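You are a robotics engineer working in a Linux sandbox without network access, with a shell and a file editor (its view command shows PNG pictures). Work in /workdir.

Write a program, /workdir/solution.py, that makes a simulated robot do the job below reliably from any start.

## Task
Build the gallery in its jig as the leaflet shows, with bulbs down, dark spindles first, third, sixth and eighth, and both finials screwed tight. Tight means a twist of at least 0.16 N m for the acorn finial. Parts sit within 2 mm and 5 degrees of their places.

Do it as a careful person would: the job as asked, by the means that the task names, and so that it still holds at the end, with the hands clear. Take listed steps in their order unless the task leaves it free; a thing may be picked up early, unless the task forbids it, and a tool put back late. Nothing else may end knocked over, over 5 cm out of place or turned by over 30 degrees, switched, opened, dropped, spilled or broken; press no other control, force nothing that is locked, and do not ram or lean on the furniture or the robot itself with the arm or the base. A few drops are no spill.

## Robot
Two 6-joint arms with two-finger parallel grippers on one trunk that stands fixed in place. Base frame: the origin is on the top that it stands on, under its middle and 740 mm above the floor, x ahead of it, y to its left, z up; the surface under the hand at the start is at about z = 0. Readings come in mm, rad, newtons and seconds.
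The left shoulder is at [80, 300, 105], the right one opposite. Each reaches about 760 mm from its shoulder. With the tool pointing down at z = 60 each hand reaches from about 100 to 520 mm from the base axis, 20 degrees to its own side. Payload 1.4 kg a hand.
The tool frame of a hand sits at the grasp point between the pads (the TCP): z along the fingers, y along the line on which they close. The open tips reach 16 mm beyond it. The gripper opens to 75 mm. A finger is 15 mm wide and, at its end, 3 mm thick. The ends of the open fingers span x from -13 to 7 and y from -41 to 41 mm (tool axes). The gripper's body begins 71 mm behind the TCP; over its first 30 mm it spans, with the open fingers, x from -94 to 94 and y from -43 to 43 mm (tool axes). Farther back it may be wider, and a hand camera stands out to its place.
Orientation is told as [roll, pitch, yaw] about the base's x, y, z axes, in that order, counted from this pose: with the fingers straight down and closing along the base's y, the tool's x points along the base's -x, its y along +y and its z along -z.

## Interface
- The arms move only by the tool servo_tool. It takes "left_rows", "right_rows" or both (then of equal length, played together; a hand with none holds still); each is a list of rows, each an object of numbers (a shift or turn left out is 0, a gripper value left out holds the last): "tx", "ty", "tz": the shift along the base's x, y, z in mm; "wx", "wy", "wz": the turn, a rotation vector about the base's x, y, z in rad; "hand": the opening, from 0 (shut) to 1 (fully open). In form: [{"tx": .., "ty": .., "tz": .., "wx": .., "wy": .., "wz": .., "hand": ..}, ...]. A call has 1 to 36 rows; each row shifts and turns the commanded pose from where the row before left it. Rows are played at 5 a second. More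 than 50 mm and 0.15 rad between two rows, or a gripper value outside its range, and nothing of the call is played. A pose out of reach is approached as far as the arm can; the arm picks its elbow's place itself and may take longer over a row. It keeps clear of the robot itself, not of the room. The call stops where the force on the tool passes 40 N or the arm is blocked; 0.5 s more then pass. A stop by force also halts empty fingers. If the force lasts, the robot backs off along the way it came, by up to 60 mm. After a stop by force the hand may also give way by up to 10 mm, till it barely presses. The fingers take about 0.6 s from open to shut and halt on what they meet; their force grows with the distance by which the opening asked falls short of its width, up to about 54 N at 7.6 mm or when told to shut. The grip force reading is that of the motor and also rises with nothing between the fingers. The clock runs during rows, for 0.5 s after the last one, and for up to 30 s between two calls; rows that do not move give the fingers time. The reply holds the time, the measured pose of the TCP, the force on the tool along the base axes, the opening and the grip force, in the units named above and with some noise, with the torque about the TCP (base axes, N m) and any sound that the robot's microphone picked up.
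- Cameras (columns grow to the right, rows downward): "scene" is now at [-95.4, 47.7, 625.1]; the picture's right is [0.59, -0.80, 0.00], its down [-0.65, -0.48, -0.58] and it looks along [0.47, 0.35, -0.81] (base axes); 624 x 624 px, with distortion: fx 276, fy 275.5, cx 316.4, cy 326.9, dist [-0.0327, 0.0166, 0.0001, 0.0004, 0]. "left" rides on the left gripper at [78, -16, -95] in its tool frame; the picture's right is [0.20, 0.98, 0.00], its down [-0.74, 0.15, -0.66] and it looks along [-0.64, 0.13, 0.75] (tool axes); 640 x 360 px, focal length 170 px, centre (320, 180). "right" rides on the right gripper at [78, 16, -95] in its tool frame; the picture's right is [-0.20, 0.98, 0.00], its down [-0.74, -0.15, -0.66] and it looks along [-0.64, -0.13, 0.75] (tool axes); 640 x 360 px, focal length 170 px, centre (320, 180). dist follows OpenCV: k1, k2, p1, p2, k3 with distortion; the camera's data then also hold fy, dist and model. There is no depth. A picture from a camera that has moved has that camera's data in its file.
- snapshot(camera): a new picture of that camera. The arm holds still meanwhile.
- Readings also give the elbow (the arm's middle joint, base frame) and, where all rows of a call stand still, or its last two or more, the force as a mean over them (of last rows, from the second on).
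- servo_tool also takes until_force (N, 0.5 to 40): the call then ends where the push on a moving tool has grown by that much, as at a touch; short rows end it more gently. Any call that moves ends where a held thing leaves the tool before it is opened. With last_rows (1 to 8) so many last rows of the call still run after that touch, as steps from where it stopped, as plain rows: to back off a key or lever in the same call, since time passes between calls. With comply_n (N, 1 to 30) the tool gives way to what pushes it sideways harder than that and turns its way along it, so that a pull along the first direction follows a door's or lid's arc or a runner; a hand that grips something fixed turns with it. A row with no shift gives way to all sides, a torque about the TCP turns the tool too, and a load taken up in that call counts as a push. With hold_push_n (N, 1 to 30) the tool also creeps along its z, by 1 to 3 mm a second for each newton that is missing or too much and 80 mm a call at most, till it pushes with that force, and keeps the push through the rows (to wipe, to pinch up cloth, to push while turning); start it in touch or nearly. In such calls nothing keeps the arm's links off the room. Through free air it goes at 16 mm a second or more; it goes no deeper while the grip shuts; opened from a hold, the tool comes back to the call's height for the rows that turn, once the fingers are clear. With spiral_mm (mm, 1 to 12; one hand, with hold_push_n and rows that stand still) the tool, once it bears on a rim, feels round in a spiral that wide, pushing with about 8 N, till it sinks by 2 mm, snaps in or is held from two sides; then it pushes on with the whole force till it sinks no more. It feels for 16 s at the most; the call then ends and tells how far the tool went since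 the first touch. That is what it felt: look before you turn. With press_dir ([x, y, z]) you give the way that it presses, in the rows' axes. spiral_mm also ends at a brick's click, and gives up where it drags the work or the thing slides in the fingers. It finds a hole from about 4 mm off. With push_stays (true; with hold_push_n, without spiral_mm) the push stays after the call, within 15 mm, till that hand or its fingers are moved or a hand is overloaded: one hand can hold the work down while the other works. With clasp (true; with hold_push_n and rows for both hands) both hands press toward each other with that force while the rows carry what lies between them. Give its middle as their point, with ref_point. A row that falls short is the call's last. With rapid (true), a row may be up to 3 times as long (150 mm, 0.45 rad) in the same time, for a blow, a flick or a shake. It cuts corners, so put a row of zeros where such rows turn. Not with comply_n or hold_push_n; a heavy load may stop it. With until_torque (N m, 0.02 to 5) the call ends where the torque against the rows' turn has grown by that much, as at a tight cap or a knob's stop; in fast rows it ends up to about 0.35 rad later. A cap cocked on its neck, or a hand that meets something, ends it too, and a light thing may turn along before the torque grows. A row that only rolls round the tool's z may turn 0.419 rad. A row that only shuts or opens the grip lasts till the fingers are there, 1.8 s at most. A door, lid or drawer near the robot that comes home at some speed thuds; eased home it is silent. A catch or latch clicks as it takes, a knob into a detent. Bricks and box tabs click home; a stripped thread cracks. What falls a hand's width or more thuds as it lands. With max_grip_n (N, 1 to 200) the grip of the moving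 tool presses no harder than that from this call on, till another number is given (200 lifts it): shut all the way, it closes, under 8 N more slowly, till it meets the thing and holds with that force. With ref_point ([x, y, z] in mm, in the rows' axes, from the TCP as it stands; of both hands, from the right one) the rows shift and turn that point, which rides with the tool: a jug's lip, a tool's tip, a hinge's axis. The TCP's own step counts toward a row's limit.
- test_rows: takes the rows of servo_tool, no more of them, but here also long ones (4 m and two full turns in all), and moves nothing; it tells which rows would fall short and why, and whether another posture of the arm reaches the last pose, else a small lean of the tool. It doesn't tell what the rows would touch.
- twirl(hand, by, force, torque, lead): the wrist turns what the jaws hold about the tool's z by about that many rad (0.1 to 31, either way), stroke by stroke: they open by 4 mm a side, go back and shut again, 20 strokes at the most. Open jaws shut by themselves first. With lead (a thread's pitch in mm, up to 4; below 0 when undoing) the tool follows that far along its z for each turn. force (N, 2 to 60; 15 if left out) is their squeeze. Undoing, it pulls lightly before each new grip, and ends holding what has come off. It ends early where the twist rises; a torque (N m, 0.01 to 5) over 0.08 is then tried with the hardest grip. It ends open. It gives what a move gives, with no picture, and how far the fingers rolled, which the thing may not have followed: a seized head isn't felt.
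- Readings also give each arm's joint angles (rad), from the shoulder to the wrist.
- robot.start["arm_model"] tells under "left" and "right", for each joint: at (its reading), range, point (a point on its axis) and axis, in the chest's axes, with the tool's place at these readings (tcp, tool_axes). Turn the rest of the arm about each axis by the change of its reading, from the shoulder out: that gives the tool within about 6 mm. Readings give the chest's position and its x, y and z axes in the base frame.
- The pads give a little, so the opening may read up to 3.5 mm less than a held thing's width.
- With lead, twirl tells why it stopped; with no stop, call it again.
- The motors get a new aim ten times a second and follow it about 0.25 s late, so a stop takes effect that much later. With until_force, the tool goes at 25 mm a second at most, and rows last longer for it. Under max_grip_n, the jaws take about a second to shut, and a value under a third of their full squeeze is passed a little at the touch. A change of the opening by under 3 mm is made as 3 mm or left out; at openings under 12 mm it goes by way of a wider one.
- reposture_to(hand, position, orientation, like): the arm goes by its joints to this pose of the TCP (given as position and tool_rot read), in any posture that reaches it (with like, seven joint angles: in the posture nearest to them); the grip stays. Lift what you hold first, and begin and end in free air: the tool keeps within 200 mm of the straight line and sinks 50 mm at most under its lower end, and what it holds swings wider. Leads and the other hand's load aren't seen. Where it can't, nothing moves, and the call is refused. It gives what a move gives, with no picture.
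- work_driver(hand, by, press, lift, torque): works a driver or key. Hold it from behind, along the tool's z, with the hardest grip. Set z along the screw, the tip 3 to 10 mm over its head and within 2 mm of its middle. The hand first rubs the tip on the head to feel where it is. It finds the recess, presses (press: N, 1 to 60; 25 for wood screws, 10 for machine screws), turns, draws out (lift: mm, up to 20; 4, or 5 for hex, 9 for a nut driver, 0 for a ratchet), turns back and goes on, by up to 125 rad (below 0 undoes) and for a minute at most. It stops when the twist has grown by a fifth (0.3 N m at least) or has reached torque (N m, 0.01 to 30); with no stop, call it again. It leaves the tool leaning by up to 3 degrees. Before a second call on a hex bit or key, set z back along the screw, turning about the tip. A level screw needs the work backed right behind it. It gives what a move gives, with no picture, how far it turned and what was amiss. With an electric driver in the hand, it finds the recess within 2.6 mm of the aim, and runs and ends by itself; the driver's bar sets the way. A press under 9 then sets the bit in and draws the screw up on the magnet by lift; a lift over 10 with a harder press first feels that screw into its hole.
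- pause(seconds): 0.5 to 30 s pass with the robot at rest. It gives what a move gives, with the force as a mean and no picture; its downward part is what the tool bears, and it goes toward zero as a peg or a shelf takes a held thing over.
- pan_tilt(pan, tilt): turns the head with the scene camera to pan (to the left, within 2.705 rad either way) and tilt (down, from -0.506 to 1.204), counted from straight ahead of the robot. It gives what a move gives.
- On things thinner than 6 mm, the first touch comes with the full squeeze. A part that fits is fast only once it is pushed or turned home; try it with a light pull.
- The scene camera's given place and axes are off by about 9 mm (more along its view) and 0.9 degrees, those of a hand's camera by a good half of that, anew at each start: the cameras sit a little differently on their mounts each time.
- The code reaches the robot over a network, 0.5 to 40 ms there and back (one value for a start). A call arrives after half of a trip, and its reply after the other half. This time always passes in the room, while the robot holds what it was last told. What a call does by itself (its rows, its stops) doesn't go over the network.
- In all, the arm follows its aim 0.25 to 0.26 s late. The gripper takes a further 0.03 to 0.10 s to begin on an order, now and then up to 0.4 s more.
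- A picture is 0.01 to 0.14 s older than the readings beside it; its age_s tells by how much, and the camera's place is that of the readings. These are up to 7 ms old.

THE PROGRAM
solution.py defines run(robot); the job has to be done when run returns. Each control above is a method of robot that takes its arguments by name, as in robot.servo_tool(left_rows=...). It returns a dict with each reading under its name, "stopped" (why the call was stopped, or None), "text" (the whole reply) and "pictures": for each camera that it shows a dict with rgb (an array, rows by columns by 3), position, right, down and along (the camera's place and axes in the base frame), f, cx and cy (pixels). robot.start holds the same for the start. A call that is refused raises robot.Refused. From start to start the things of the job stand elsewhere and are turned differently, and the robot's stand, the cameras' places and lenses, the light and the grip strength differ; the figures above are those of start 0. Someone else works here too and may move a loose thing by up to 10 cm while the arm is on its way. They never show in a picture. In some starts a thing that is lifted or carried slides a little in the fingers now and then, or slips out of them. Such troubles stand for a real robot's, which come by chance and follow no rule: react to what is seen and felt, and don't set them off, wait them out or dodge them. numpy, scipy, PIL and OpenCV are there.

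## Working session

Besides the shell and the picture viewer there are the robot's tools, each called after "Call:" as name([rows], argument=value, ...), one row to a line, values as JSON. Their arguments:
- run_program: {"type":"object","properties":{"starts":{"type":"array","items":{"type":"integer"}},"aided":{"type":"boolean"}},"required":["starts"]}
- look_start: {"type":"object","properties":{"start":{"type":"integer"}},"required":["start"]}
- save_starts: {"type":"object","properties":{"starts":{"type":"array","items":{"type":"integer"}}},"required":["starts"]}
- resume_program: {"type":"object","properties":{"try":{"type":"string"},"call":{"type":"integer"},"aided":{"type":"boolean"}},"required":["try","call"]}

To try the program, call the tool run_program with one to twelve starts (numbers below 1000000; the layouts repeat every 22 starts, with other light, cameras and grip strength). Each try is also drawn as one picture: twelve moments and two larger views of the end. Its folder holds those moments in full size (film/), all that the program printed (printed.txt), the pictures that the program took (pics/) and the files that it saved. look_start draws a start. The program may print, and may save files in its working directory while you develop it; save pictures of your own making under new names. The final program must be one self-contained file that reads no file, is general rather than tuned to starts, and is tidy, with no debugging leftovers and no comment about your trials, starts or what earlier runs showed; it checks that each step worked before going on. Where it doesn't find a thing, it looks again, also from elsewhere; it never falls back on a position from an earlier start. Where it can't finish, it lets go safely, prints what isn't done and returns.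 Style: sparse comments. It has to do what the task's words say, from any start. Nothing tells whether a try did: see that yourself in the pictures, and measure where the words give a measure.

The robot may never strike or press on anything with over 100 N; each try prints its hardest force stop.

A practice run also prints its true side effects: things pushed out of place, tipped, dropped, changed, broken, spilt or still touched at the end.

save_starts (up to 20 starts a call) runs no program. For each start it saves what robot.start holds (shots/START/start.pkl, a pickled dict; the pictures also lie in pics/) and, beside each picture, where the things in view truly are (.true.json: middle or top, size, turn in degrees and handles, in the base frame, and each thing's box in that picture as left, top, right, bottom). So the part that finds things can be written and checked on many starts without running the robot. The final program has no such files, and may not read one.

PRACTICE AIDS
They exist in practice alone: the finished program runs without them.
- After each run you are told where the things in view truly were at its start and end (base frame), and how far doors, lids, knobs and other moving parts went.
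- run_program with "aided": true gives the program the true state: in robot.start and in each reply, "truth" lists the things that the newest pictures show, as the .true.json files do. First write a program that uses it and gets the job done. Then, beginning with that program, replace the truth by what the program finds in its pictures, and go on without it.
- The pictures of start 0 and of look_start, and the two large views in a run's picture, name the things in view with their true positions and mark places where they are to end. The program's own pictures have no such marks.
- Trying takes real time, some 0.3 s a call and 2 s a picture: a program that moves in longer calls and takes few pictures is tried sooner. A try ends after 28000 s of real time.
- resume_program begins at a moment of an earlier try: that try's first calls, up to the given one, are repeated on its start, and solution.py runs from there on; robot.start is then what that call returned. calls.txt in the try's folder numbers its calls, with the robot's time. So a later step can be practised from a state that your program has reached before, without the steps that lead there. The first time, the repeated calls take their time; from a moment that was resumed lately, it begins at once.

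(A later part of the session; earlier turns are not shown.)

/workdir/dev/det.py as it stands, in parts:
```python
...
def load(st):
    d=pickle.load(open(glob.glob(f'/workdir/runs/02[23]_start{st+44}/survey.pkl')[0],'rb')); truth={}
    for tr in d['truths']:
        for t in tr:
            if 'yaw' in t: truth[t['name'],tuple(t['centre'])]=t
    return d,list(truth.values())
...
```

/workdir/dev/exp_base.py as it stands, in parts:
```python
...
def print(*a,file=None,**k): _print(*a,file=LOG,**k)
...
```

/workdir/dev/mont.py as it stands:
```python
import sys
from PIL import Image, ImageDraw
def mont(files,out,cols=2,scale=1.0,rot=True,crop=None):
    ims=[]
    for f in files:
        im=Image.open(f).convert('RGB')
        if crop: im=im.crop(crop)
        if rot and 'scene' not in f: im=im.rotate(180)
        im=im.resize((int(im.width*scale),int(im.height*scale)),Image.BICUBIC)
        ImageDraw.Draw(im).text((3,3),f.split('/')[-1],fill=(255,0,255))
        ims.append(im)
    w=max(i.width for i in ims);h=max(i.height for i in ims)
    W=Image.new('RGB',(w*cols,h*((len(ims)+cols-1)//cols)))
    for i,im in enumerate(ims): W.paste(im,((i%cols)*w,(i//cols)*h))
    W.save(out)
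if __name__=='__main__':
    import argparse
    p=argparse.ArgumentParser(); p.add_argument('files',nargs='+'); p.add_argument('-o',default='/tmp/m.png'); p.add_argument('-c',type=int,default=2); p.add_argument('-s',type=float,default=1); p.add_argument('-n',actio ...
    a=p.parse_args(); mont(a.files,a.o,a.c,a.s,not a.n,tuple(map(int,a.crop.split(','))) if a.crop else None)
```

View /tmp/m.png

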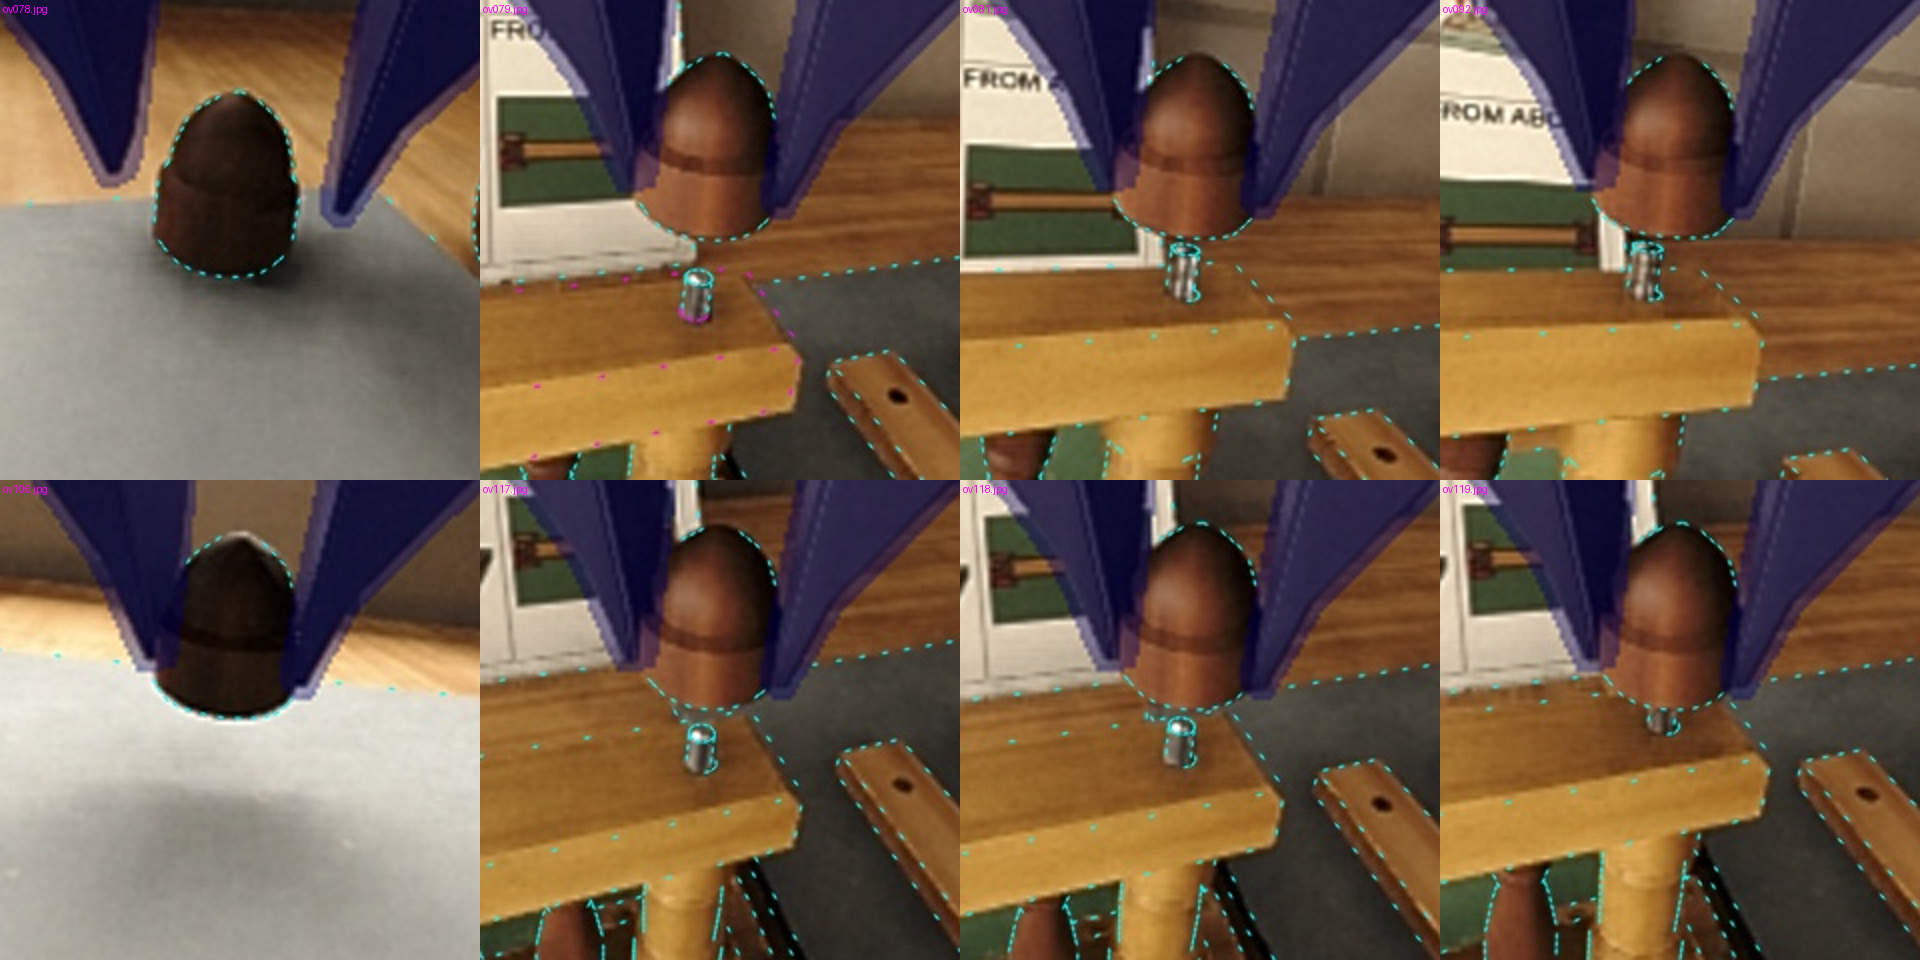

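```bash
cd /workdir; d=runs/025_start44; python dev/mont.py $d/ov184.jpg $d/ov185.jpg -n -s 0.7 -c 2 -o /tmp/m.png; sed -n '/look 184 /,/look 186 /p' $d/log.txt | cut -c1-100; grep -n "" $d/calls.txt | sed -n '1262,1285p' | cut -c1-260
```

```text
  look 184 [1089] t1254 [ 0.   0.4  1.3  3.6 -2.5  0.7] fi96 
  look 185 [1092] t1259 [0. 0. 0. 0. 0. 0.] ji17 sp0 sp0 sp0 sp0 sp0 sp0 sp0 fo0 to21 bo0 po0 fi0 
trouble: the finial is not where it was
  look 186 [1095] t1265 [ 0.6 -0.4  0.5  1.1 -1.2 -5. ] le50 bo100 
1262:1262 1503.8 s servo_tool
1263:1263 1504.9 s servo_tool
1264:1264 1506.0 s servo_tool
1265:1265 1507.2 s servo_tool
1266:1266 1508.5 s servo_tool
1267:1267 1515.0 s servo_tool
1268:1268 1515.1 s snapshot
1269:1269 1516.3 s servo_tool
1270:1270 1518.0 s servo_tool
1271:1271 1519.2 s servo_tool
1272:1272 1520.3 s servo_tool
1273:1273 1521.4 s servo_tool
1274:1274 1522.6 s servo_tool
1275:1275 1523.7 s servo_tool
1276:1276 1524.9 s servo_tool
1277:1277 1526.0 s servo_tool
1278:1278 1527.1 s servo_tool
1279:1279 1528.0 s servo_tool
1280:1280 1528.7 s servo_tool
1281:1281 1529.9 s servo_tool
1282:1282 1530.8 s servo_tool
1283:1283 1532.1 s servo_tool
1284:1284 1538.9 s servo_tool
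1285:1285 1538.9 s snapshot
```

View /tmp/m.png

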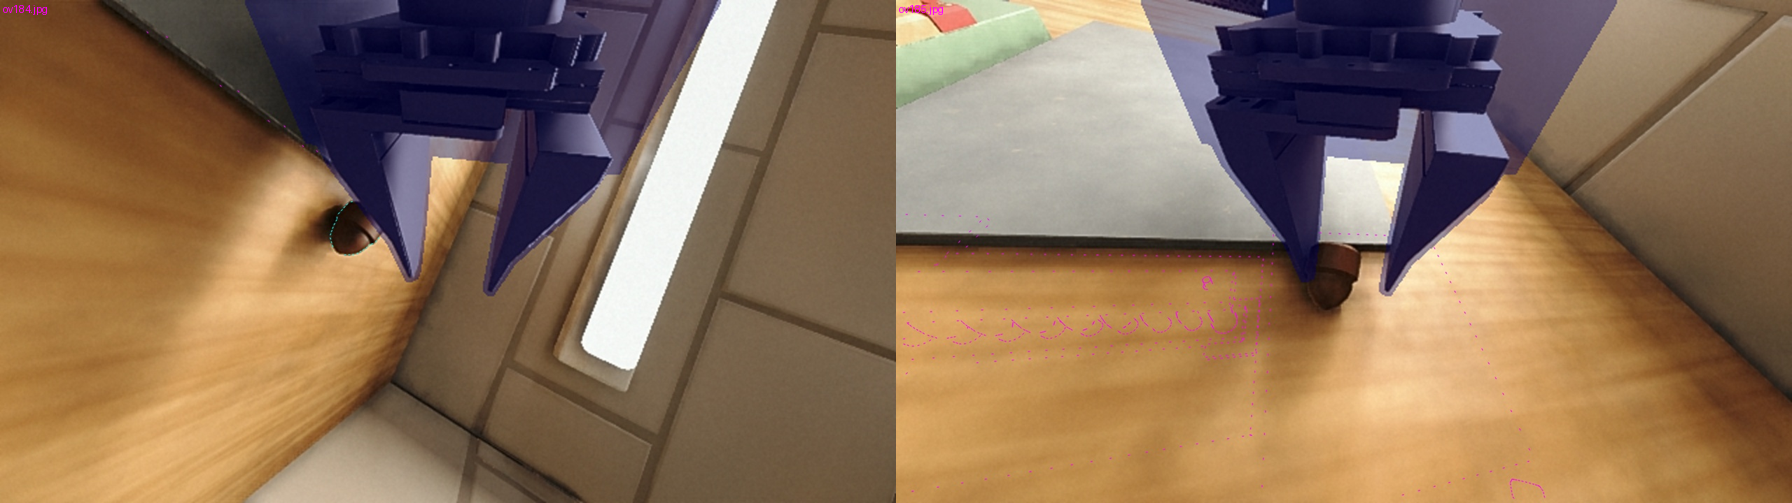

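```bash
cd /workdir; d=runs/025_start44; python - <<'E'
import cv2,numpy as np,glob,json
d='/workdir/runs/025_start44'
fs=sorted(glob.glob(d+'/pics/*_left.png'),key=lambda f:int(f.split('/')[-1].split('_')[0]))
print(len(fs),fs[-3:])
tiles=[]
for n in (78,79,106,117,185,194,195,197,204,205,206,209):
    ov=cv2.imread(d+'/ov%03d.jpg'%n)
    raw=cv2.imread(fs[n+10])[::-1,::-1]
    c=raw[165:255,280:370]; c=cv2.resize(c,None,fx=5,fy=5,interpolation=cv2.INTER_CUBIC); c=(255*(c/255.)**.7).astype(np.uint8); cv2.putText(c,str(n),(5,20),0,.7,(255,0,255),2); tiles.append(c)
cv2.imwrite('/tmp/m.png',np.vstack([np.hstack(tiles[i:i+4]) for i in (0,4,8)]))
E
```

```text
233 ['/workdir/runs/025_start44/pics/1378_left.png', '/workdir/runs/025_start44/pics/1409_left.png', '/workdir/runs/025_start44/pics/1411_left.png']
```

View /tmp/m.png

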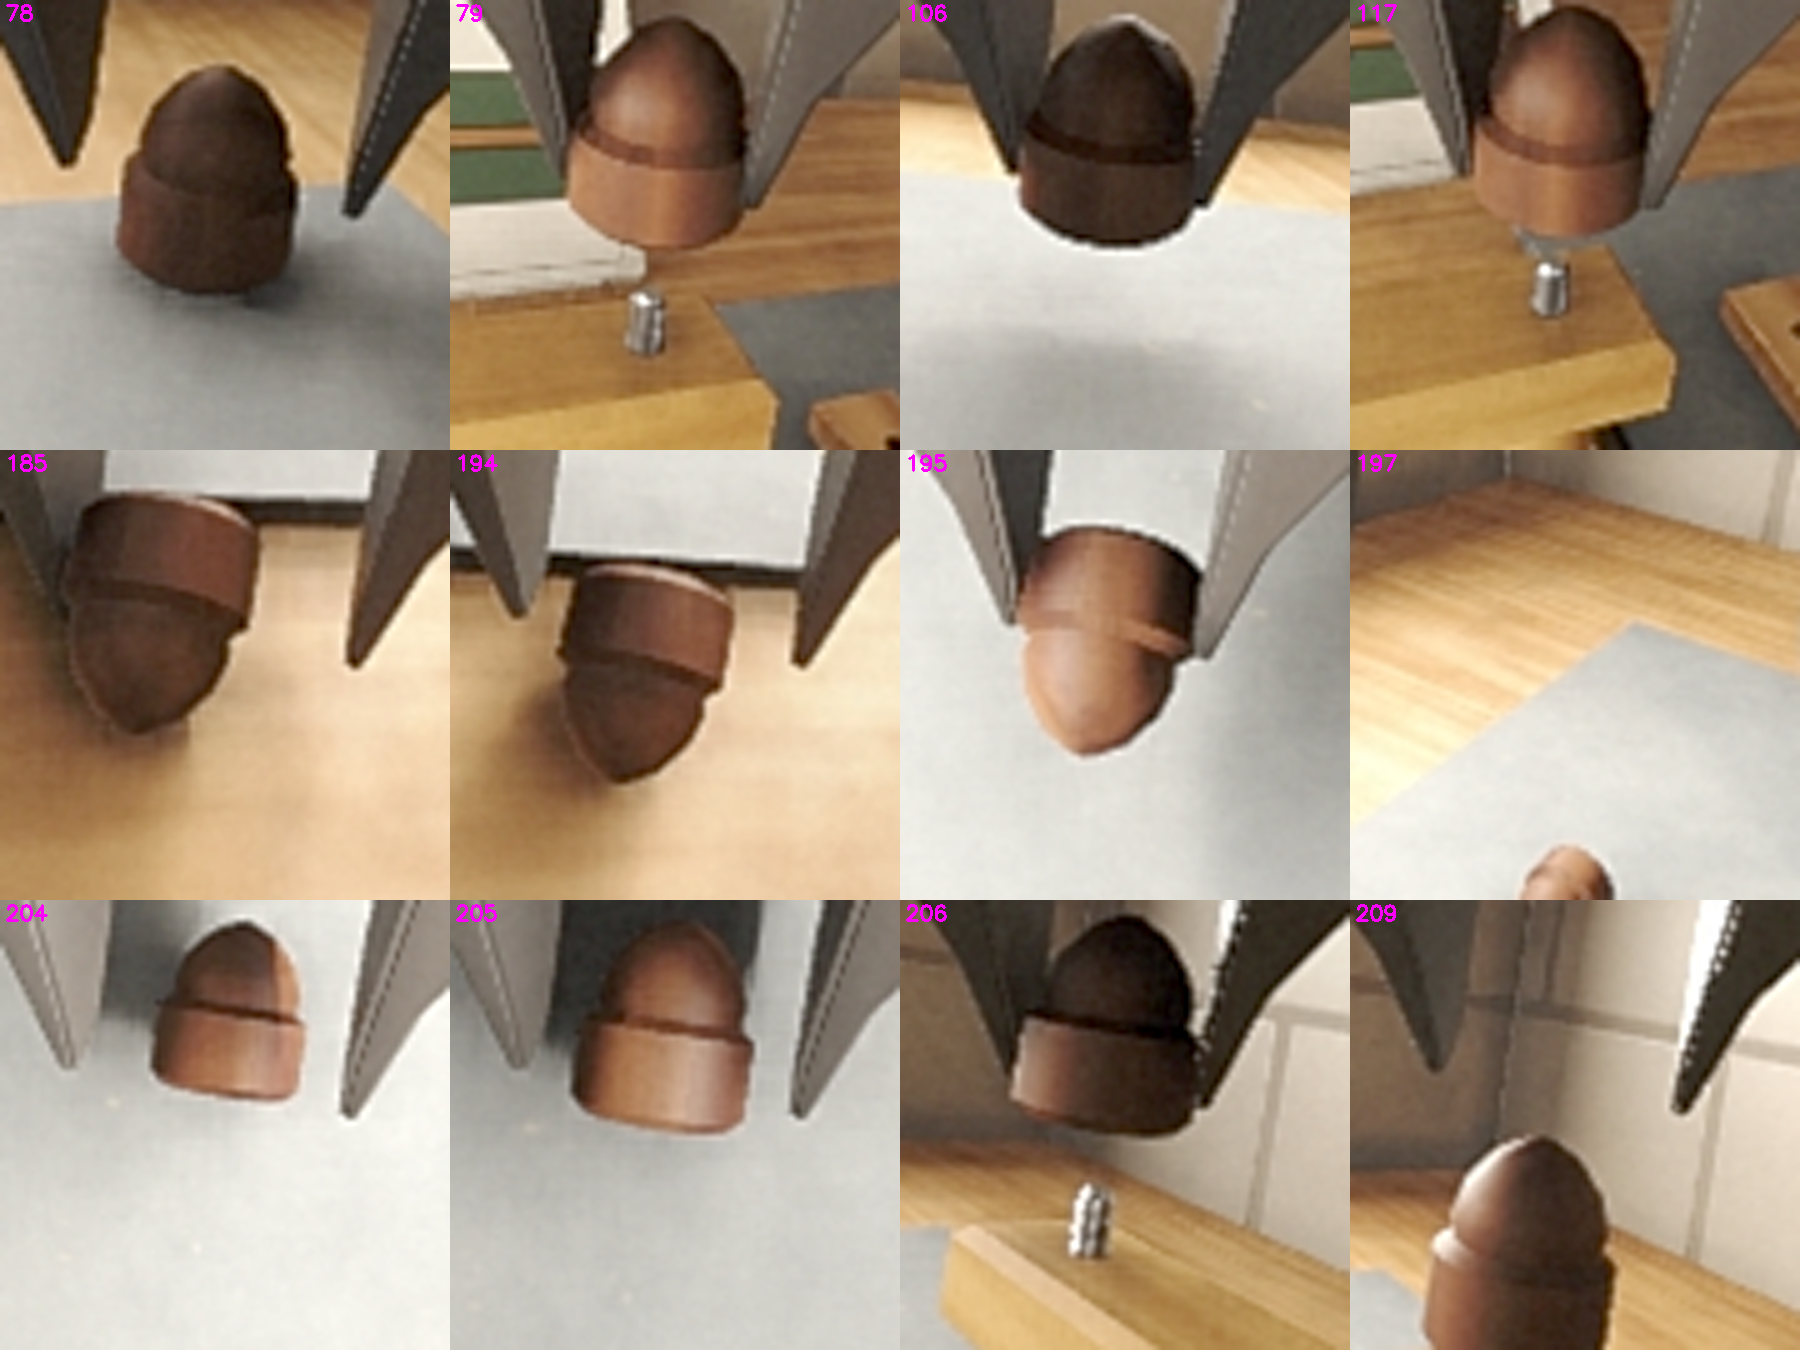

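```bash
cd /workdir; d=runs/025_start44; df -h /workdir | tail -1; sed -n '/^STROKE/,/CHECKPOINT finial 1/p' $d/log.txt | awk '/screw/{printf "%s:%s/%s z%s | ", $2,$6,$8,$10; next} {print ""; print substr($0,1,140)}' | grep -v '^$' | head -60 | cut -c1-420; sed -n '/PLAN post/,/CHECKPOINT post 1/p' $d/log.txt | grep press | head -20 | cut -c1-120;  sed -n '/PLAN top/,/CHECKPOINT top/p' $d/log.txt | grep press | cut -c1-120
```

```text
/dev/vda        252G  3.3G   78G   5% /
STROKE left tilt 0 span 3.75
  look 170 [925] t1017 [ 0.6  0.  -0.9  1.2  2.1  0.8] ji92 st81 le77 fo80 to84 po30 fi94 
  look 171 [927] t1019 [-0.2  0.2  0.4 -0.4 -1.5  1.3] ji81 st100 le95 to76 po90 fi89 
0.42:0.046/-0.054 z6.66 | 0.84:0.079/0.033 z6.60 | 1.26:0.091/0.029 z6.53 | 1.68:0.048/-0.030 z6.46 | 2.10:0.060/-0.004 z6.39 | 2.52:0.039/-0.021 z6.33 | 2.94:0.061/0.007 z6.26 | 3.36:0.085/0.026 z6.19 | 3.75:0.042/-0.019 z6.13 | 
  look 172 [941] t1039 [ 0.5  0.5 -0.4  1.6  0.   3.3] ji79 st100 le95 to81 po71 fi94 
4.17:0.039/-0.007 z6.18 | 4.59:0.077/-0.001 z6.11 | 5.01:0.077/-0.014 z6.04 | 5.43:0.049/0.001 z5.98 | 5.85:0.040/-0.020 z5.91 | 6.27:0.078/0.039 z5.84 | 6.69:0.087/0.026 z5.77 | 7.11:0.078/-0.008 z5.71 | 7.50:0.062/0.020 z5.65 | 
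  look 173 [955] t1060 [-0.3  0.1 -0.2  1.  -0.3 -1.1] ji82 st96 le95 to80 po59 fi89 
7.92:0.083/0.041 z5.74 | 8.34:0.078/0.000 z5.68 | 8.76:0.071/-0.014 z5.61 | 9.18:0.080/0.032 z5.54 | 9.60:0.070/0.020 z5.48 | 10.02:0.041/-0.017 z5.41 | 10.44:0.060/-0.014 z5.34 | 10.86:0.077/-0.004 z5.28 | 11.25:0.078/0.026 z5.21 | 
  look 174 [969] t1080 [ 0.1  0.2 -0.4  1.2  0.8 -0.1] ji84 st92 le100 to82 po90 fi100 
11.67:0.058/0.012 z5.25 | 12.09:0.096/0.018 z5.18 | 12.51:0.080/0.003 z5.11 | 12.93:0.078/0.029 z5.05 | 13.35:0.089/0.030 z4.98 | 13.77:0.089/0.048 z4.91 | 14.19:0.061/-0.000 z4.84 | 14.61:0.048/-0.029 z4.78 | 15.00:0.070/0.009 z4.72 | 
  look 175 [983] t1101 [-0.1  0.1 -0.3  1.   1.1  0. ] ji84 st92 le100 to81 po59 fi100 
15.42:-0.006/-0.058 z4.76 | 15.84:0.116/0.037 z4.69 | 16.26:0.067/-0.012 z4.63 | 16.68:0.069/0.005 z4.56 | 17.10:0.060/-0.005 z4.49 | 17.52:0.121/0.061 z4.43 | 17.62:0.080/0.021 z4.41 | 18.04:0.027/-0.034 z4.34 | 18.46:0.120/0.046 z4.28 | 18.75:0.090/0.024 z4.23 | 
  look 176 [998] t1122 [ 0.1  0.4 -0.1  1.4 -0.   1.5] ji83 st96 le100 to84 po64 fi94 
19.17:0.028/-0.017 z4.31 | 19.59:0.067/-0.012 z4.25 | 20.01:0.068/-0.009 z4.18 | 20.43:0.068/-0.001 z4.11 | 20.85:0.079/0.019 z4.05 | 21.27:0.048/-0.031 z3.98 | 21.69:0.051/-0.010 z3.91 | 22.11:0.088/0.011 z3.84 | 22.50:0.102/0.027 z3.78 | 
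  look 177 [1012] t1143 [ 0.4  0.7 -0.3  2.  -0.8  3.4] ji80 st100 le100 to85 po82 fi100 
22.92:0.067/0.025 z3.86 | 23.34:0.031/-0.048 z3.79 | 23.76:0.058/-0.016 z3.73 | 24.18:0.109/0.041 z3.66 | 24.60:0.089/0.024 z3.59 | 25.02:0.101/0.023 z3.52 | 25.44:0.069/0.009 z3.46 | 25.86:0.059/-0.023 z3.39 | 26.25:0.071/-0.007 z3.33 | 
  look 178 [1026] t1163 [ 0.5  0.7 -0.1  1.2 -0.3  3.8] ji82 st100 le95 to85 po82 fi94 
26.67:0.068/0.022 z3.33 | 27.09:0.057/-0.021 z3.26 | 27.51:0.069/-0.001 z3.20 | 27.93:0.060/-0.008 z3.13 | 28.35:0.089/0.019 z3.06 | 28.77:0.076/-0.004 z2.99 | 29.19:0.059/-0.001 z2.93 | 29.61:0.080/0.003 z2.86 | 30.00:0.088/0.013 z2.80 | 
  look 179 [1040] t1183 [ 0.7  0.6 -0.2  1.  -0.1  3.7] ji84 st93 le95 to80 po82 fi92 
30.42:0.068/0.016 z2.68 | 30.84:0.068/-0.010 z2.61 | 31.26:0.101/0.031 z2.54 | 31.68:0.068/0.000 z2.48 | 32.10:0.059/-0.015 z2.41 | 32.52:0.068/-0.010 z2.34 | 32.94:0.088/0.027 z2.28 | 33.36:0.087/0.009 z2.21 | 33.75:0.049/-0.029 z2.15 | 
  look 180 [1054] t1204 [ 0.1  0.3 -0.2  0.9  0.5  1.2] ji81 st96 le95 to75 po65 fi100 
34.17:0.089/0.031 z2.23 | 34.59:0.065/-0.012 z2.16 | 35.01:0.065/-0.005 z2.09 | 35.43:0.070/0.002 z2.03 | 35.85:0.009/-0.061 z1.96 | 36.27:0.068/-0.009 z1.89 | 36.69:0.056/-0.005 z1.83 | 37.11:0.056/-0.024 z1.76 | 37.50:0.085/0.010 z1.70 | 
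  look 181 [1068] t1224 [-0.1 -0.1  0.1  0.7 -3.  -2.8] ji80 st85 le100 to71 po78 fi94 
37.92:0.065/0.003 z1.75 | 38.34:0.108/0.036 z1.68 | 38.76:0.016/-0.054 z1.61 | 39.18:0.058/-0.010 z1.55 | 39.60:0.049/-0.016 z1.48 | 39.85:0.069/-0.001 z1.44 | 40.10:0.128/0.052 z1.40 | 40.35:0.274/0.213 z1.36 | 40.45:0.249/0.188 z1.34 | 40.55:0.348/0.288 z1.33 | 
  look 182 [1082] t1239 [ 0.3 -0.4 -0.2 -0.3  0.5 -0.8] ji100 st97 le83 to86 fi89 
  look 183 [1084] t1240 [ 0.  -0.3 -0.1 -0.2  0.6 -0.6] ji99 st98 le73 to87 fi89 
CHECKPOINT finial 1 call 1084 t 1240
STROKE left tilt 0 span 4.20
  look 210 [1176] t1379 [-0.5 -0.4  0.1  1.2 -0.4  0.9] ji78 st95 sp85 sp100 sp86 sp83 sp67 sp94 sp88 sp93 fo90 to77 bo53 po92 po40 fi58 fi8
  look 211 [1178] t1381 [-0.1 -0.2 -0.1  0.  -0.3 -0.8] ji78 st99 sp90 sp100 sp68 sp94 sp80 sp87 sp84 sp100 fo91 to68 bo67 po78 po50 fi58 fi
0.42:0.059/-0.041 z6.74 | 0.84:0.090/0.031 z6.67 | 1.26:0.049/-0.025 z6.60 | 1.68:0.081/0.022 z6.54 | 2.10:0.071/0.001 z6.47 | 2.52:0.089/0.018 z6.40 | 2.94:0.047/-0.029 z6.34 | 3.36:0.037/-0.034 z6.27 | 3.78:0.077/0.012 z6.20 | 4.20:0.061/-0.010 z6.13 | 
  look 212 [1193] t1404 [-0.8 -0.8  0.   1.   0.4 -0. ] ji84 st93 sp90 sp100 sp60 sp94 sp80 sp82 sp89 sp95 fo92 to69 bo70 po74 po45 fi55 fi1
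4.62:0.049/-0.009 z6.10 | 5.04:0.070/-0.020 z6.03 | 5.46:0.089/0.040 z5.97 | 5.88:0.030/-0.051 z5.90 | 6.30:0.110/0.039 z5.83 | 6.72:0.090/0.001 z5.77 | 7.14:0.090/0.042 z5.70 | 7.56:0.069/0.032 z5.63 | 7.98:0.070/-0.007 z5.57 | 8.40:0.021/-0.040 z5.50 | 
  look 213 [1208] t1426 [-0.8 -0.9 -0.   1.2  0.7 -0.4] ji80 st99 sp80 sp100 sp72 sp100 sp92 sp77 sp84 sp89 fo89 to65 bo72 po74 po45 fi40 fi
8.82:0.088/0.034 z5.45 | 9.24:0.078/-0.002 z5.39 | 9.66:0.059/-0.010 z5.32 | 10.08:0.068/0.013 z5.25 | 10.50:0.070/-0.021 z5.18 | 10.92:0.100/0.010 z5.12 | 11.34:0.069/0.000 z5.05 | 11.76:0.068/0.015 z4.98 | 12.18:0.056/-0.018 z4.92 | 12.60:0.053/0.012 z4.85 | 
  look 214 [1223] t1448 [-0.7 -0.6  0.   1.9  0.6 -0.9] ji87 st97 sp85 sp89 sp64 sp95 sp77 sp95 sp79 sp95 fo87 to64 bo83 po75 po36 fi94 
13.02:0.044/-0.014 z4.88 | 13.44:0.048/-0.030 z4.82 | 13.86:0.068/0.008 z4.75 | 14.28:0.100/0.032 z4.68 | 14.70:0.030/-0.040 z4.61 | 15.12:0.068/-0.021 z4.55 | 15.54:0.086/0.017 z4.48 | 15.96:0.069/0.001 z4.41 | 16.38:0.107/0.037 z4.35 | 16.80:0.077/0.025 z4.28 | 
  look 215 [1238] t1470 [-0.7 -0.6 -0.1  1.4  0.5 -0.4] ji82 st96 sp95 sp100 sp72 sp95 sp88 sp86 sp79 sp89 fo89 to69 bo69 po74 po55 fi100 
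17.22:0.085/0.031 z4.33 | 17.64:0.067/-0.007 z4.27 | 18.06:0.087/0.023 z4.20 | 18.48:0.048/-0.026 z4.13 | 18.90:0.119/0.049 z4.07 | 19.32:0.068/-0.021 z4.00 | 19.74:0.067/-0.011 z3.93 | 20.16:0.058/-0.010 z3.87 | 20.58:0.055/-0.018 z3.80 | 21.00:0.077/0.021 z3.73 | 
  look 216 [1253] t1493 [-0.5 -0.7  0.3  1.2 -0.1 -0.7] ji87 st94 sp95 sp100 sp81 sp95 sp88 sp86 sp95 sp89 fo78 to69 bo49 po84 po35 fi100 
21.42:0.077/0.019 z3.83 | 21.84:0.088/0.018 z3.76 | 22.26:0.067/-0.000 z3.69 | 22.68:0.087/0.018 z3.63 | 23.10:0.039/-0.032 z3.56 | 23.52:0.080/-0.009 z3.49 | 23.94:0.059/-0.010 z3.43 | 24.36:0.089/0.021 z3.36 | 24.78:0.047/-0.023 z3.29 | 25.20:0.061/0.001 z3.23 | 
  look 217 [1268] t1515 [-0.8 -0.9  0.   0.8  0.6 -0.9] ji82 st91 sp90 sp95 sp81 sp95 sp92 sp95 sp79 sp89 fo86 to63 bo71 po78 po43 fi94 
25.62:0.044/-0.024 z3.16 | 26.04:0.065/-0.009 z3.09 | 26.46:0.102/0.034 z3.03 | 26.88:0.090/0.016 z2.96 | 27.30:0.096/0.026 z2.89 | 27.72:0.089/0.005 z2.82 | 28.14:0.090/0.022 z2.76 | 28.56:0.129/0.061 z2.69 | 28.66:0.129/0.060 z2.68 | 28.76:0.058/-0.010 z2.66 | 29.18:0.056/-0.005 z2.59 | 29.40:0.088/0.027 z2.56 | 
  look 218 [1285] t1539 [-0.6 -0.4  0.4  1.7  0.3  0.4] ji81 st96 sp90 sp100 sp77 sp95 sp88 sp86 sp89 sp89 fo89 to62 bo50 po88 po57 fi83 
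29.82:0.085/0.026 z2.41 | 30.24:0.120/0.050 z2.35 | 30.66:0.123/0.055 z2.28 | 31.08:0.139/0.058 z2.21 | 31.50:0.119/0.049 z2.15 | 31.92:0.122/0.033 z2.08 | 32.34:0.142/0.074 z2.01 | 32.44:0.112/0.043 z2.00 | 32.86:0.140/0.072 z1.93 | 32.96:0.081/0.012 z1.91 | 33.38:0.060/-0.001 z1.85 | 33.60:0.089/0.028 z1.81 | 
  look 219 [1302] t1563 [-0.5 -0.8  0.2  0.5 -0.  -1.5] ji79 st96 sp67 sp100 sp85 sp100 sp92 sp82 sp100 sp84 fo81 to63 bo71 po81 po65 fi94 
34.02:0.071/0.004 z1.71 | 34.44:0.085/0.011 z1.65 | 34.86:0.066/-0.011 z1.58 | 35.28:0.132/0.049 z1.51 | 35.70:0.147/0.063 z1.45 | 35.80:0.168/0.084 z1.43 | 35.90:0.188/0.099 z1.41 | 36.00:0.121/0.032 z1.40 | 36.25:0.121/0.034 z1.36 | 36.50:0.111/0.024 z1.32 | 36.75:0.100/0.031 z1.28 | 37.00:0.129/0.060 z1.24 | 37.25:0.070/0.000 z1.20 | 37.50:0.110/0.051 z1.16 | 37.75:0.090/0.029 z1.12 | 37.80:0.111/0.050 z1.11 | 
  look 220 [1323] t1590 [-0.8 -0.2  0.4  1.2 -0.3  0.1] ji84 st96 sp76 sp100 sp85 sp95 sp85 sp82 sp74 sp84 fo76 to61 bo76 po81 po52 fi89 
38.05:0.096/0.024 z1.07 | 38.30:0.112/0.041 z1.03 | 38.55:0.137/0.059 z0.99 | 38.80:0.117/0.043 z0.95 | 39.05:0.067/-0.000 z0.91 | 39.30:0.097/0.013 z0.87 | 39.55:0.167/0.080 z0.83 | 39.65:0.200/0.111 z0.82 | 39.75:0.190/0.100 z0.80 | 39.85:0.138/0.028 z0.79 | 40.10:0.198/0.105 z0.75 | 40.20:0.171/0.075 z0.73 | 40.30:0.232/0.138 z0.71 | 40.40:0.131/0.042 z0.70 | 40.65:0.230/0.141 z0.66 | 40.75:0.139/0.050 z0.64 | 41.
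  look 221 [1354] t1617 [ 0.6  0.1  0.1  0.4 -1.5 -0.5] ji97 st98 le100 to15 bo100 po48 fi77 
  look 222 [1356] t1618 [ 0.4 -0.  -0.6 -2.1  0.2 -0.2] ji96 st97 le96 fo47 to53 bo100 po78 fi44 
CHECKPOINT finial 2 call 1356 t 1618
    press [317] to z 192.2 miss [-1.7  0.7 -1.5 -2.5  2.9 -5.6] F [1. 1. 1.] w 21.3
    press [318] to z 186.9 miss [-1.6  0.9 -2.  -2.   2.  -0.2] F [ 2. -1.  2.] w 21.3
    press [319] to z 181.3 miss [-1.8  1.2 -2.  -3.4  0.2  0.2] F [ 1. -1.  2.] w 21.3
    press [320] to z 175.6 miss [-1.8  1.  -2.4 -1.6  1.1  0.2] F [ 2. -2.  3.] w 21.3
    press [321] to z 169.5 miss [-1.6  1.  -2.7 -1.6  3.2 -0.5] F [ 2. -1.  2.] w 21.3
    press [322] to z 163.1 miss [-1.9  0.7 -2.2 -1.5  1.1 -0.8] F [ 3. -0.  2.] w 21.3
    press [323] to z 157.2 miss [-1.5  0.8 -2.   0.2  4.1 -0.5] F [ 2. -1.  1.] w 21.3
    press [324] to z 151.5 miss [-2.   1.3 -1.3 -1.6  1.   0.2] F [ 2. -2.  1.] w 21.3
    press [325] to z 146.5 miss [-1.9  0.9 -2.4 -1.5  1.  -0.8] F [ 2. -1.  2.] w 21.3
    press [326] to z 140.5 miss [-1.9  1.3 -2.5 -1.6  1.  -0.8] F [ 2. -1.  2.] w 21.3
    press [327] to z 134.3 miss [-1.8  1.  -2.  -0.6  1.4 -0.8] F [ 2. -1.  2.] w 21.3
    press [328] to z 128.6 miss [-2.2  1.1 -2.2 -1.5  1.  -0.8] F [ 2. -1.  2.] w 21.3
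    press [329] to z 122.7 miss [-1.7  0.7 -1.8 -0.6  1.4 -0.8] F [ 1. -1.  1.] w 21.3
    press [330] to z 117.2 miss [-1.9  0.7 -2.2  1.2  2.3 -2.8] F [1. 0. 1.] w 21.3
    press [331] to z 111.3 miss [-1.7  1.4 -3.2 -0.7  1.4  1.2] F [ 2. -1.  2.] w 21.3
    press [332] to z 106.7 miss [-2.   1.4  0.6 -2.4  0.4  1.2] F [ 1.  0. 13.] w 21.3
    press [333] to z 111.0 miss [-1.1  1.6 -3.5 -1.6  0.9  2.2] F [-2.  0. -1.] w 21.3
    press [357] to z 190.8 miss [-1.3  0.2 -2.5 -0.4  1.7  1.8] F [2. 2. 2.] w 21.7
    press [358] to z 185.2 miss [-1.7  0.6 -2.5  0.4  1.1  1.2] F [2. 1. 2.] w 21.7
    press [359] to z 179.5 miss [-2.1  0.5 -2.3  1.2  0.6  1.9] F [2. 2. 2.] w 21.7
    press [403] to z 151.8 miss [-1.9  0.6 -1.5  1.6  3.3 -2.9] F [2. 1. 2.] w 29.6
    press [407] to z 151.3 miss [-1.5  1.  -2.5  4.9  3.6  0.6] F [2. 0. 1.] w 29.6
    press [408] to z 145.4 miss [-1.   1.6 -2.5  3.7  1.7  6.2] F [2. 0. 0.] w 29.6
    press [409] to z 139.5 miss [-0.9  1.2 -2.3  4.6  0.7  1.9] F [2. 1. 1.] w 29.6
    press [410] to z 133.7 miss [-0.8  1.3 -2.   3.7  3.6  4.2] F [2. 0. 1.] w 29.6
    press [411] to z 128.3 miss [-0.9  1.2 -2.2  3.5  1.7  3.7] F [2. 0. 1.] w 29.6
    press [412] to z 125.8 miss [-1.1  1.6 -1.   3.4  1.7  3.5] F [ 2. -0.  7.] w 29.6
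    press [413] to z 128.9 miss [-0.6  1.4 -2.5  5.4 -1.4  3. ] F [-2.  0. -2.] w 29.6
```

```bash
cd /workdir; d=runs/025_start44; grep "screw" $d/log.txt | tail -16 | cut -c1-120; ls $d | grep -v jpg; cat $d/pics/1411_left.json | head -c 700; python - <<'E'
import pickle
d=pickle.load(open('/workdir/shots/0/start.pkl','rb')); print([k for k in d if k not in('pictures','arm_model','text')])
E
grep -rn "mean" runs/*/printed.txt | head -3 | cut -c1-300
```

```text
   screw 40.20 az 5.22 twist 0.171 excess 0.075 z 0.73 [1.9 5.  9.2] 27.0
   screw 40.30 az 5.12 twist 0.232 excess 0.138 z 0.71 [ 2.5  4.4 11.4] 27.0
   screw 40.40 az 5.02 twist 0.131 excess 0.042 z 0.70 [1.8 2.  7.7] 27.0
   screw 40.65 az 4.77 twist 0.230 excess 0.141 z 0.66 [ 1.7  4.4 10.1] 27.0
   screw 40.75 az 4.67 twist 0.139 excess 0.050 z 0.64 [-1.8 -2.5  4.2] 27.0
   screw 41.00 az 4.42 twist 0.301 excess 0.213 z 0.60 [ 4.1  3.7 12.1] 27.0
   screw 41.10 az 4.32 twist 0.260 excess 0.176 z 0.59 [ 1.9  0.8 10.2] 26.6
   screw 41.20 az 4.22 twist 0.240 excess 0.165 z 0.57 [ 0.2 -1.2  7.7] 26.6
   screw 41.30 az 4.12 twist 0.260 excess 0.191 z 0.55 [ 3.   0.8 12.6] 26.6
   screw 41.40 az 4.02 twist 0.260 excess 0.190 z 0.54 [2.  1.3 7.4] 26.6
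   screw 41.50 az 3.92 twist 0.280 excess 0.210 z 0.52 [ 3.2  0.  11.4] 26.6
   screw 41.60 az 3.82 twist 0.319 excess 0.254 z 0.51 [ 2.5  1.  11.2] 26.6
   screw 41.70 az 3.72 twist 0.249 excess 0.180 z 0.49 [ 2.5  1.1 12.7] 26.6
   screw 41.80 az 3.62 twist 0.319 excess 0.249 z 0.48 [ 2.6 -0.5  9.3] 26.6
   screw 41.90 az 3.52 twist 0.290 excess 0.213 z 0.46 [ 2.4 -2.2 10.2] 26.6
   screw 42.00 az 3.42 twist 0.380 excess 0.303 z 0.44 [ 2.1 -2.9 11. ] 26.6
calls.txt
film
film.png
finial_1.pkl
finial_2.pkl
foot_rail.pkl
log.txt
pics
post_1.pkl
post_2.pkl
printed.txt
solution.py
spindle_1.pkl
spindle_2.pkl
spindle_3.pkl
spindle_4.pkl
spindle_5.pkl
spindle_6.pkl
spindle_7.pkl
spindle_8.pkl
survey.pkl
top_rail.pkl
{"position": [199.6, 524.5, 268.1], "right": [0.8968, 0.4398, 0.0472], "down": [0.3098, -0.7007, 0.6427], "along": [0.3158, -0.5618, -0.7646], "f": 170.2, "cx": 320.0, "cy": 180.0, "age_s": 0.054}['stopped', 'time', 'left_position', 'left_tool_rot', 'left_ft_force', 'left_wrist_torque', 'left_grip_width', 'left_grasp_force', 'left_joint angles', 'left_elbow', 'right_position', 'right_tool_rot', 'right_ft_force', 'right_wrist_torque', 'right_grip_width', 'right_grasp_force', 'right_joint angles', 'right_elbow', 'chest position', 'chest axes', 'head pan, tilt']
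runs/005_start1/printed.txt:5:left_mean force: [-0.17, -0.16, -0.38]
runs/005_start1/printed.txt:14:right_mean force: [0.1, 0.45, -0.09]
runs/008_start13/printed.txt:15:left_mean force: [0.41, -0.07, 9.86]
```

```bash
cd /workdir; ls; ls src dev runs; wc -l src/*.py dev/*.py
```

```text
dev
pics
runs
shots
solution.py
src
start0
dev:
ba0.py
base0.py
build.py
col.py
cover.py
dbg1.py
det.py
det2.py
det3.py
det4.py
det5.py
det6.py
devlib.py
err0.py
err1.py
exp1.py
exp10.py
exp11.py
exp2.py
exp3.py
exp4.py
exp5.py
exp6.py
exp7.py
exp8.py
exp9.py
exp_base.py
fing0.py
full.py
geo0.py
kin0.py
leaf.py
maps.py
mock.py
mont.py
off1.py
vis0.py
zoom.py

runs:
002_start1
004_start1
005_start1
006_start3
006_start6
007_start13
008_start13
009_start13
010_start13
010_start3
011_start13
012_start13
012_start3
013_start3
014_start3
015_start3
016_start3
017_start3
018_start3
019_start3
020_start3
021_start3
022_start44
022_start45
022_start46
022_start47
022_start48
022_start49
022_start50
022_start51
022_start52
022_start53
022_start54
023_start55
023_start56
023_start57
023_start58
023_start59
023_start60
023_start61
023_start62
023_start63
023_start64
023_start65
024_start44
024_start45
024_start46
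024_start51
025_start44
025_start47

src:
a_geometry.py
b_kinematics.py
c_vision.py
d_world.py
e_arm.py
f_planner.py
g_search.py
h_scout.py
i_hands.py
j_builder.py
   239 src/a_geometry.py
   105 src/b_kinematics.py
   190 src/c_vision.py
   233 src/d_world.py
   125 src/e_arm.py
   153 src/f_planner.py
   153 src/g_search.py
   174 src/h_scout.py
   290 src/i_hands.py
   157 src/j_builder.py
    44 dev/ba0.py
    19 dev/base0.py
     5 dev/build.py
    18 dev/col.py
    19 dev/cover.py
    14 dev/dbg1.py
    25 dev/det.py
    17 dev/det2.py
    31 dev/det3.py
    29 dev/det4.py
    16 dev/det5.py
    28 dev/det6.py
    24 dev/devlib.py
    31 dev/err0.py
    37 dev/err1.py
    21 dev/exp1.py
    13 dev/exp10.py
    13 dev/exp11.py
    17 dev/exp2.py
    23 dev/exp3.py
    19 dev/exp4.py
    27 dev/exp5.py
    27 dev/exp6.py
    23 dev/exp7.py
    14 dev/exp8.py
    20 dev/exp9.py
    77 dev/exp_base.py
    66 dev/fing0.py
    10 dev/full.py
    53 dev/geo0.py
    80 dev/kin0.py
    10 dev/leaf.py
    17 dev/maps.py
    83 dev/mock.py
    19 dev/mont.py
    23 dev/off1.py
   132 dev/vis0.py
    13 dev/zoom.py
  2976 total
```

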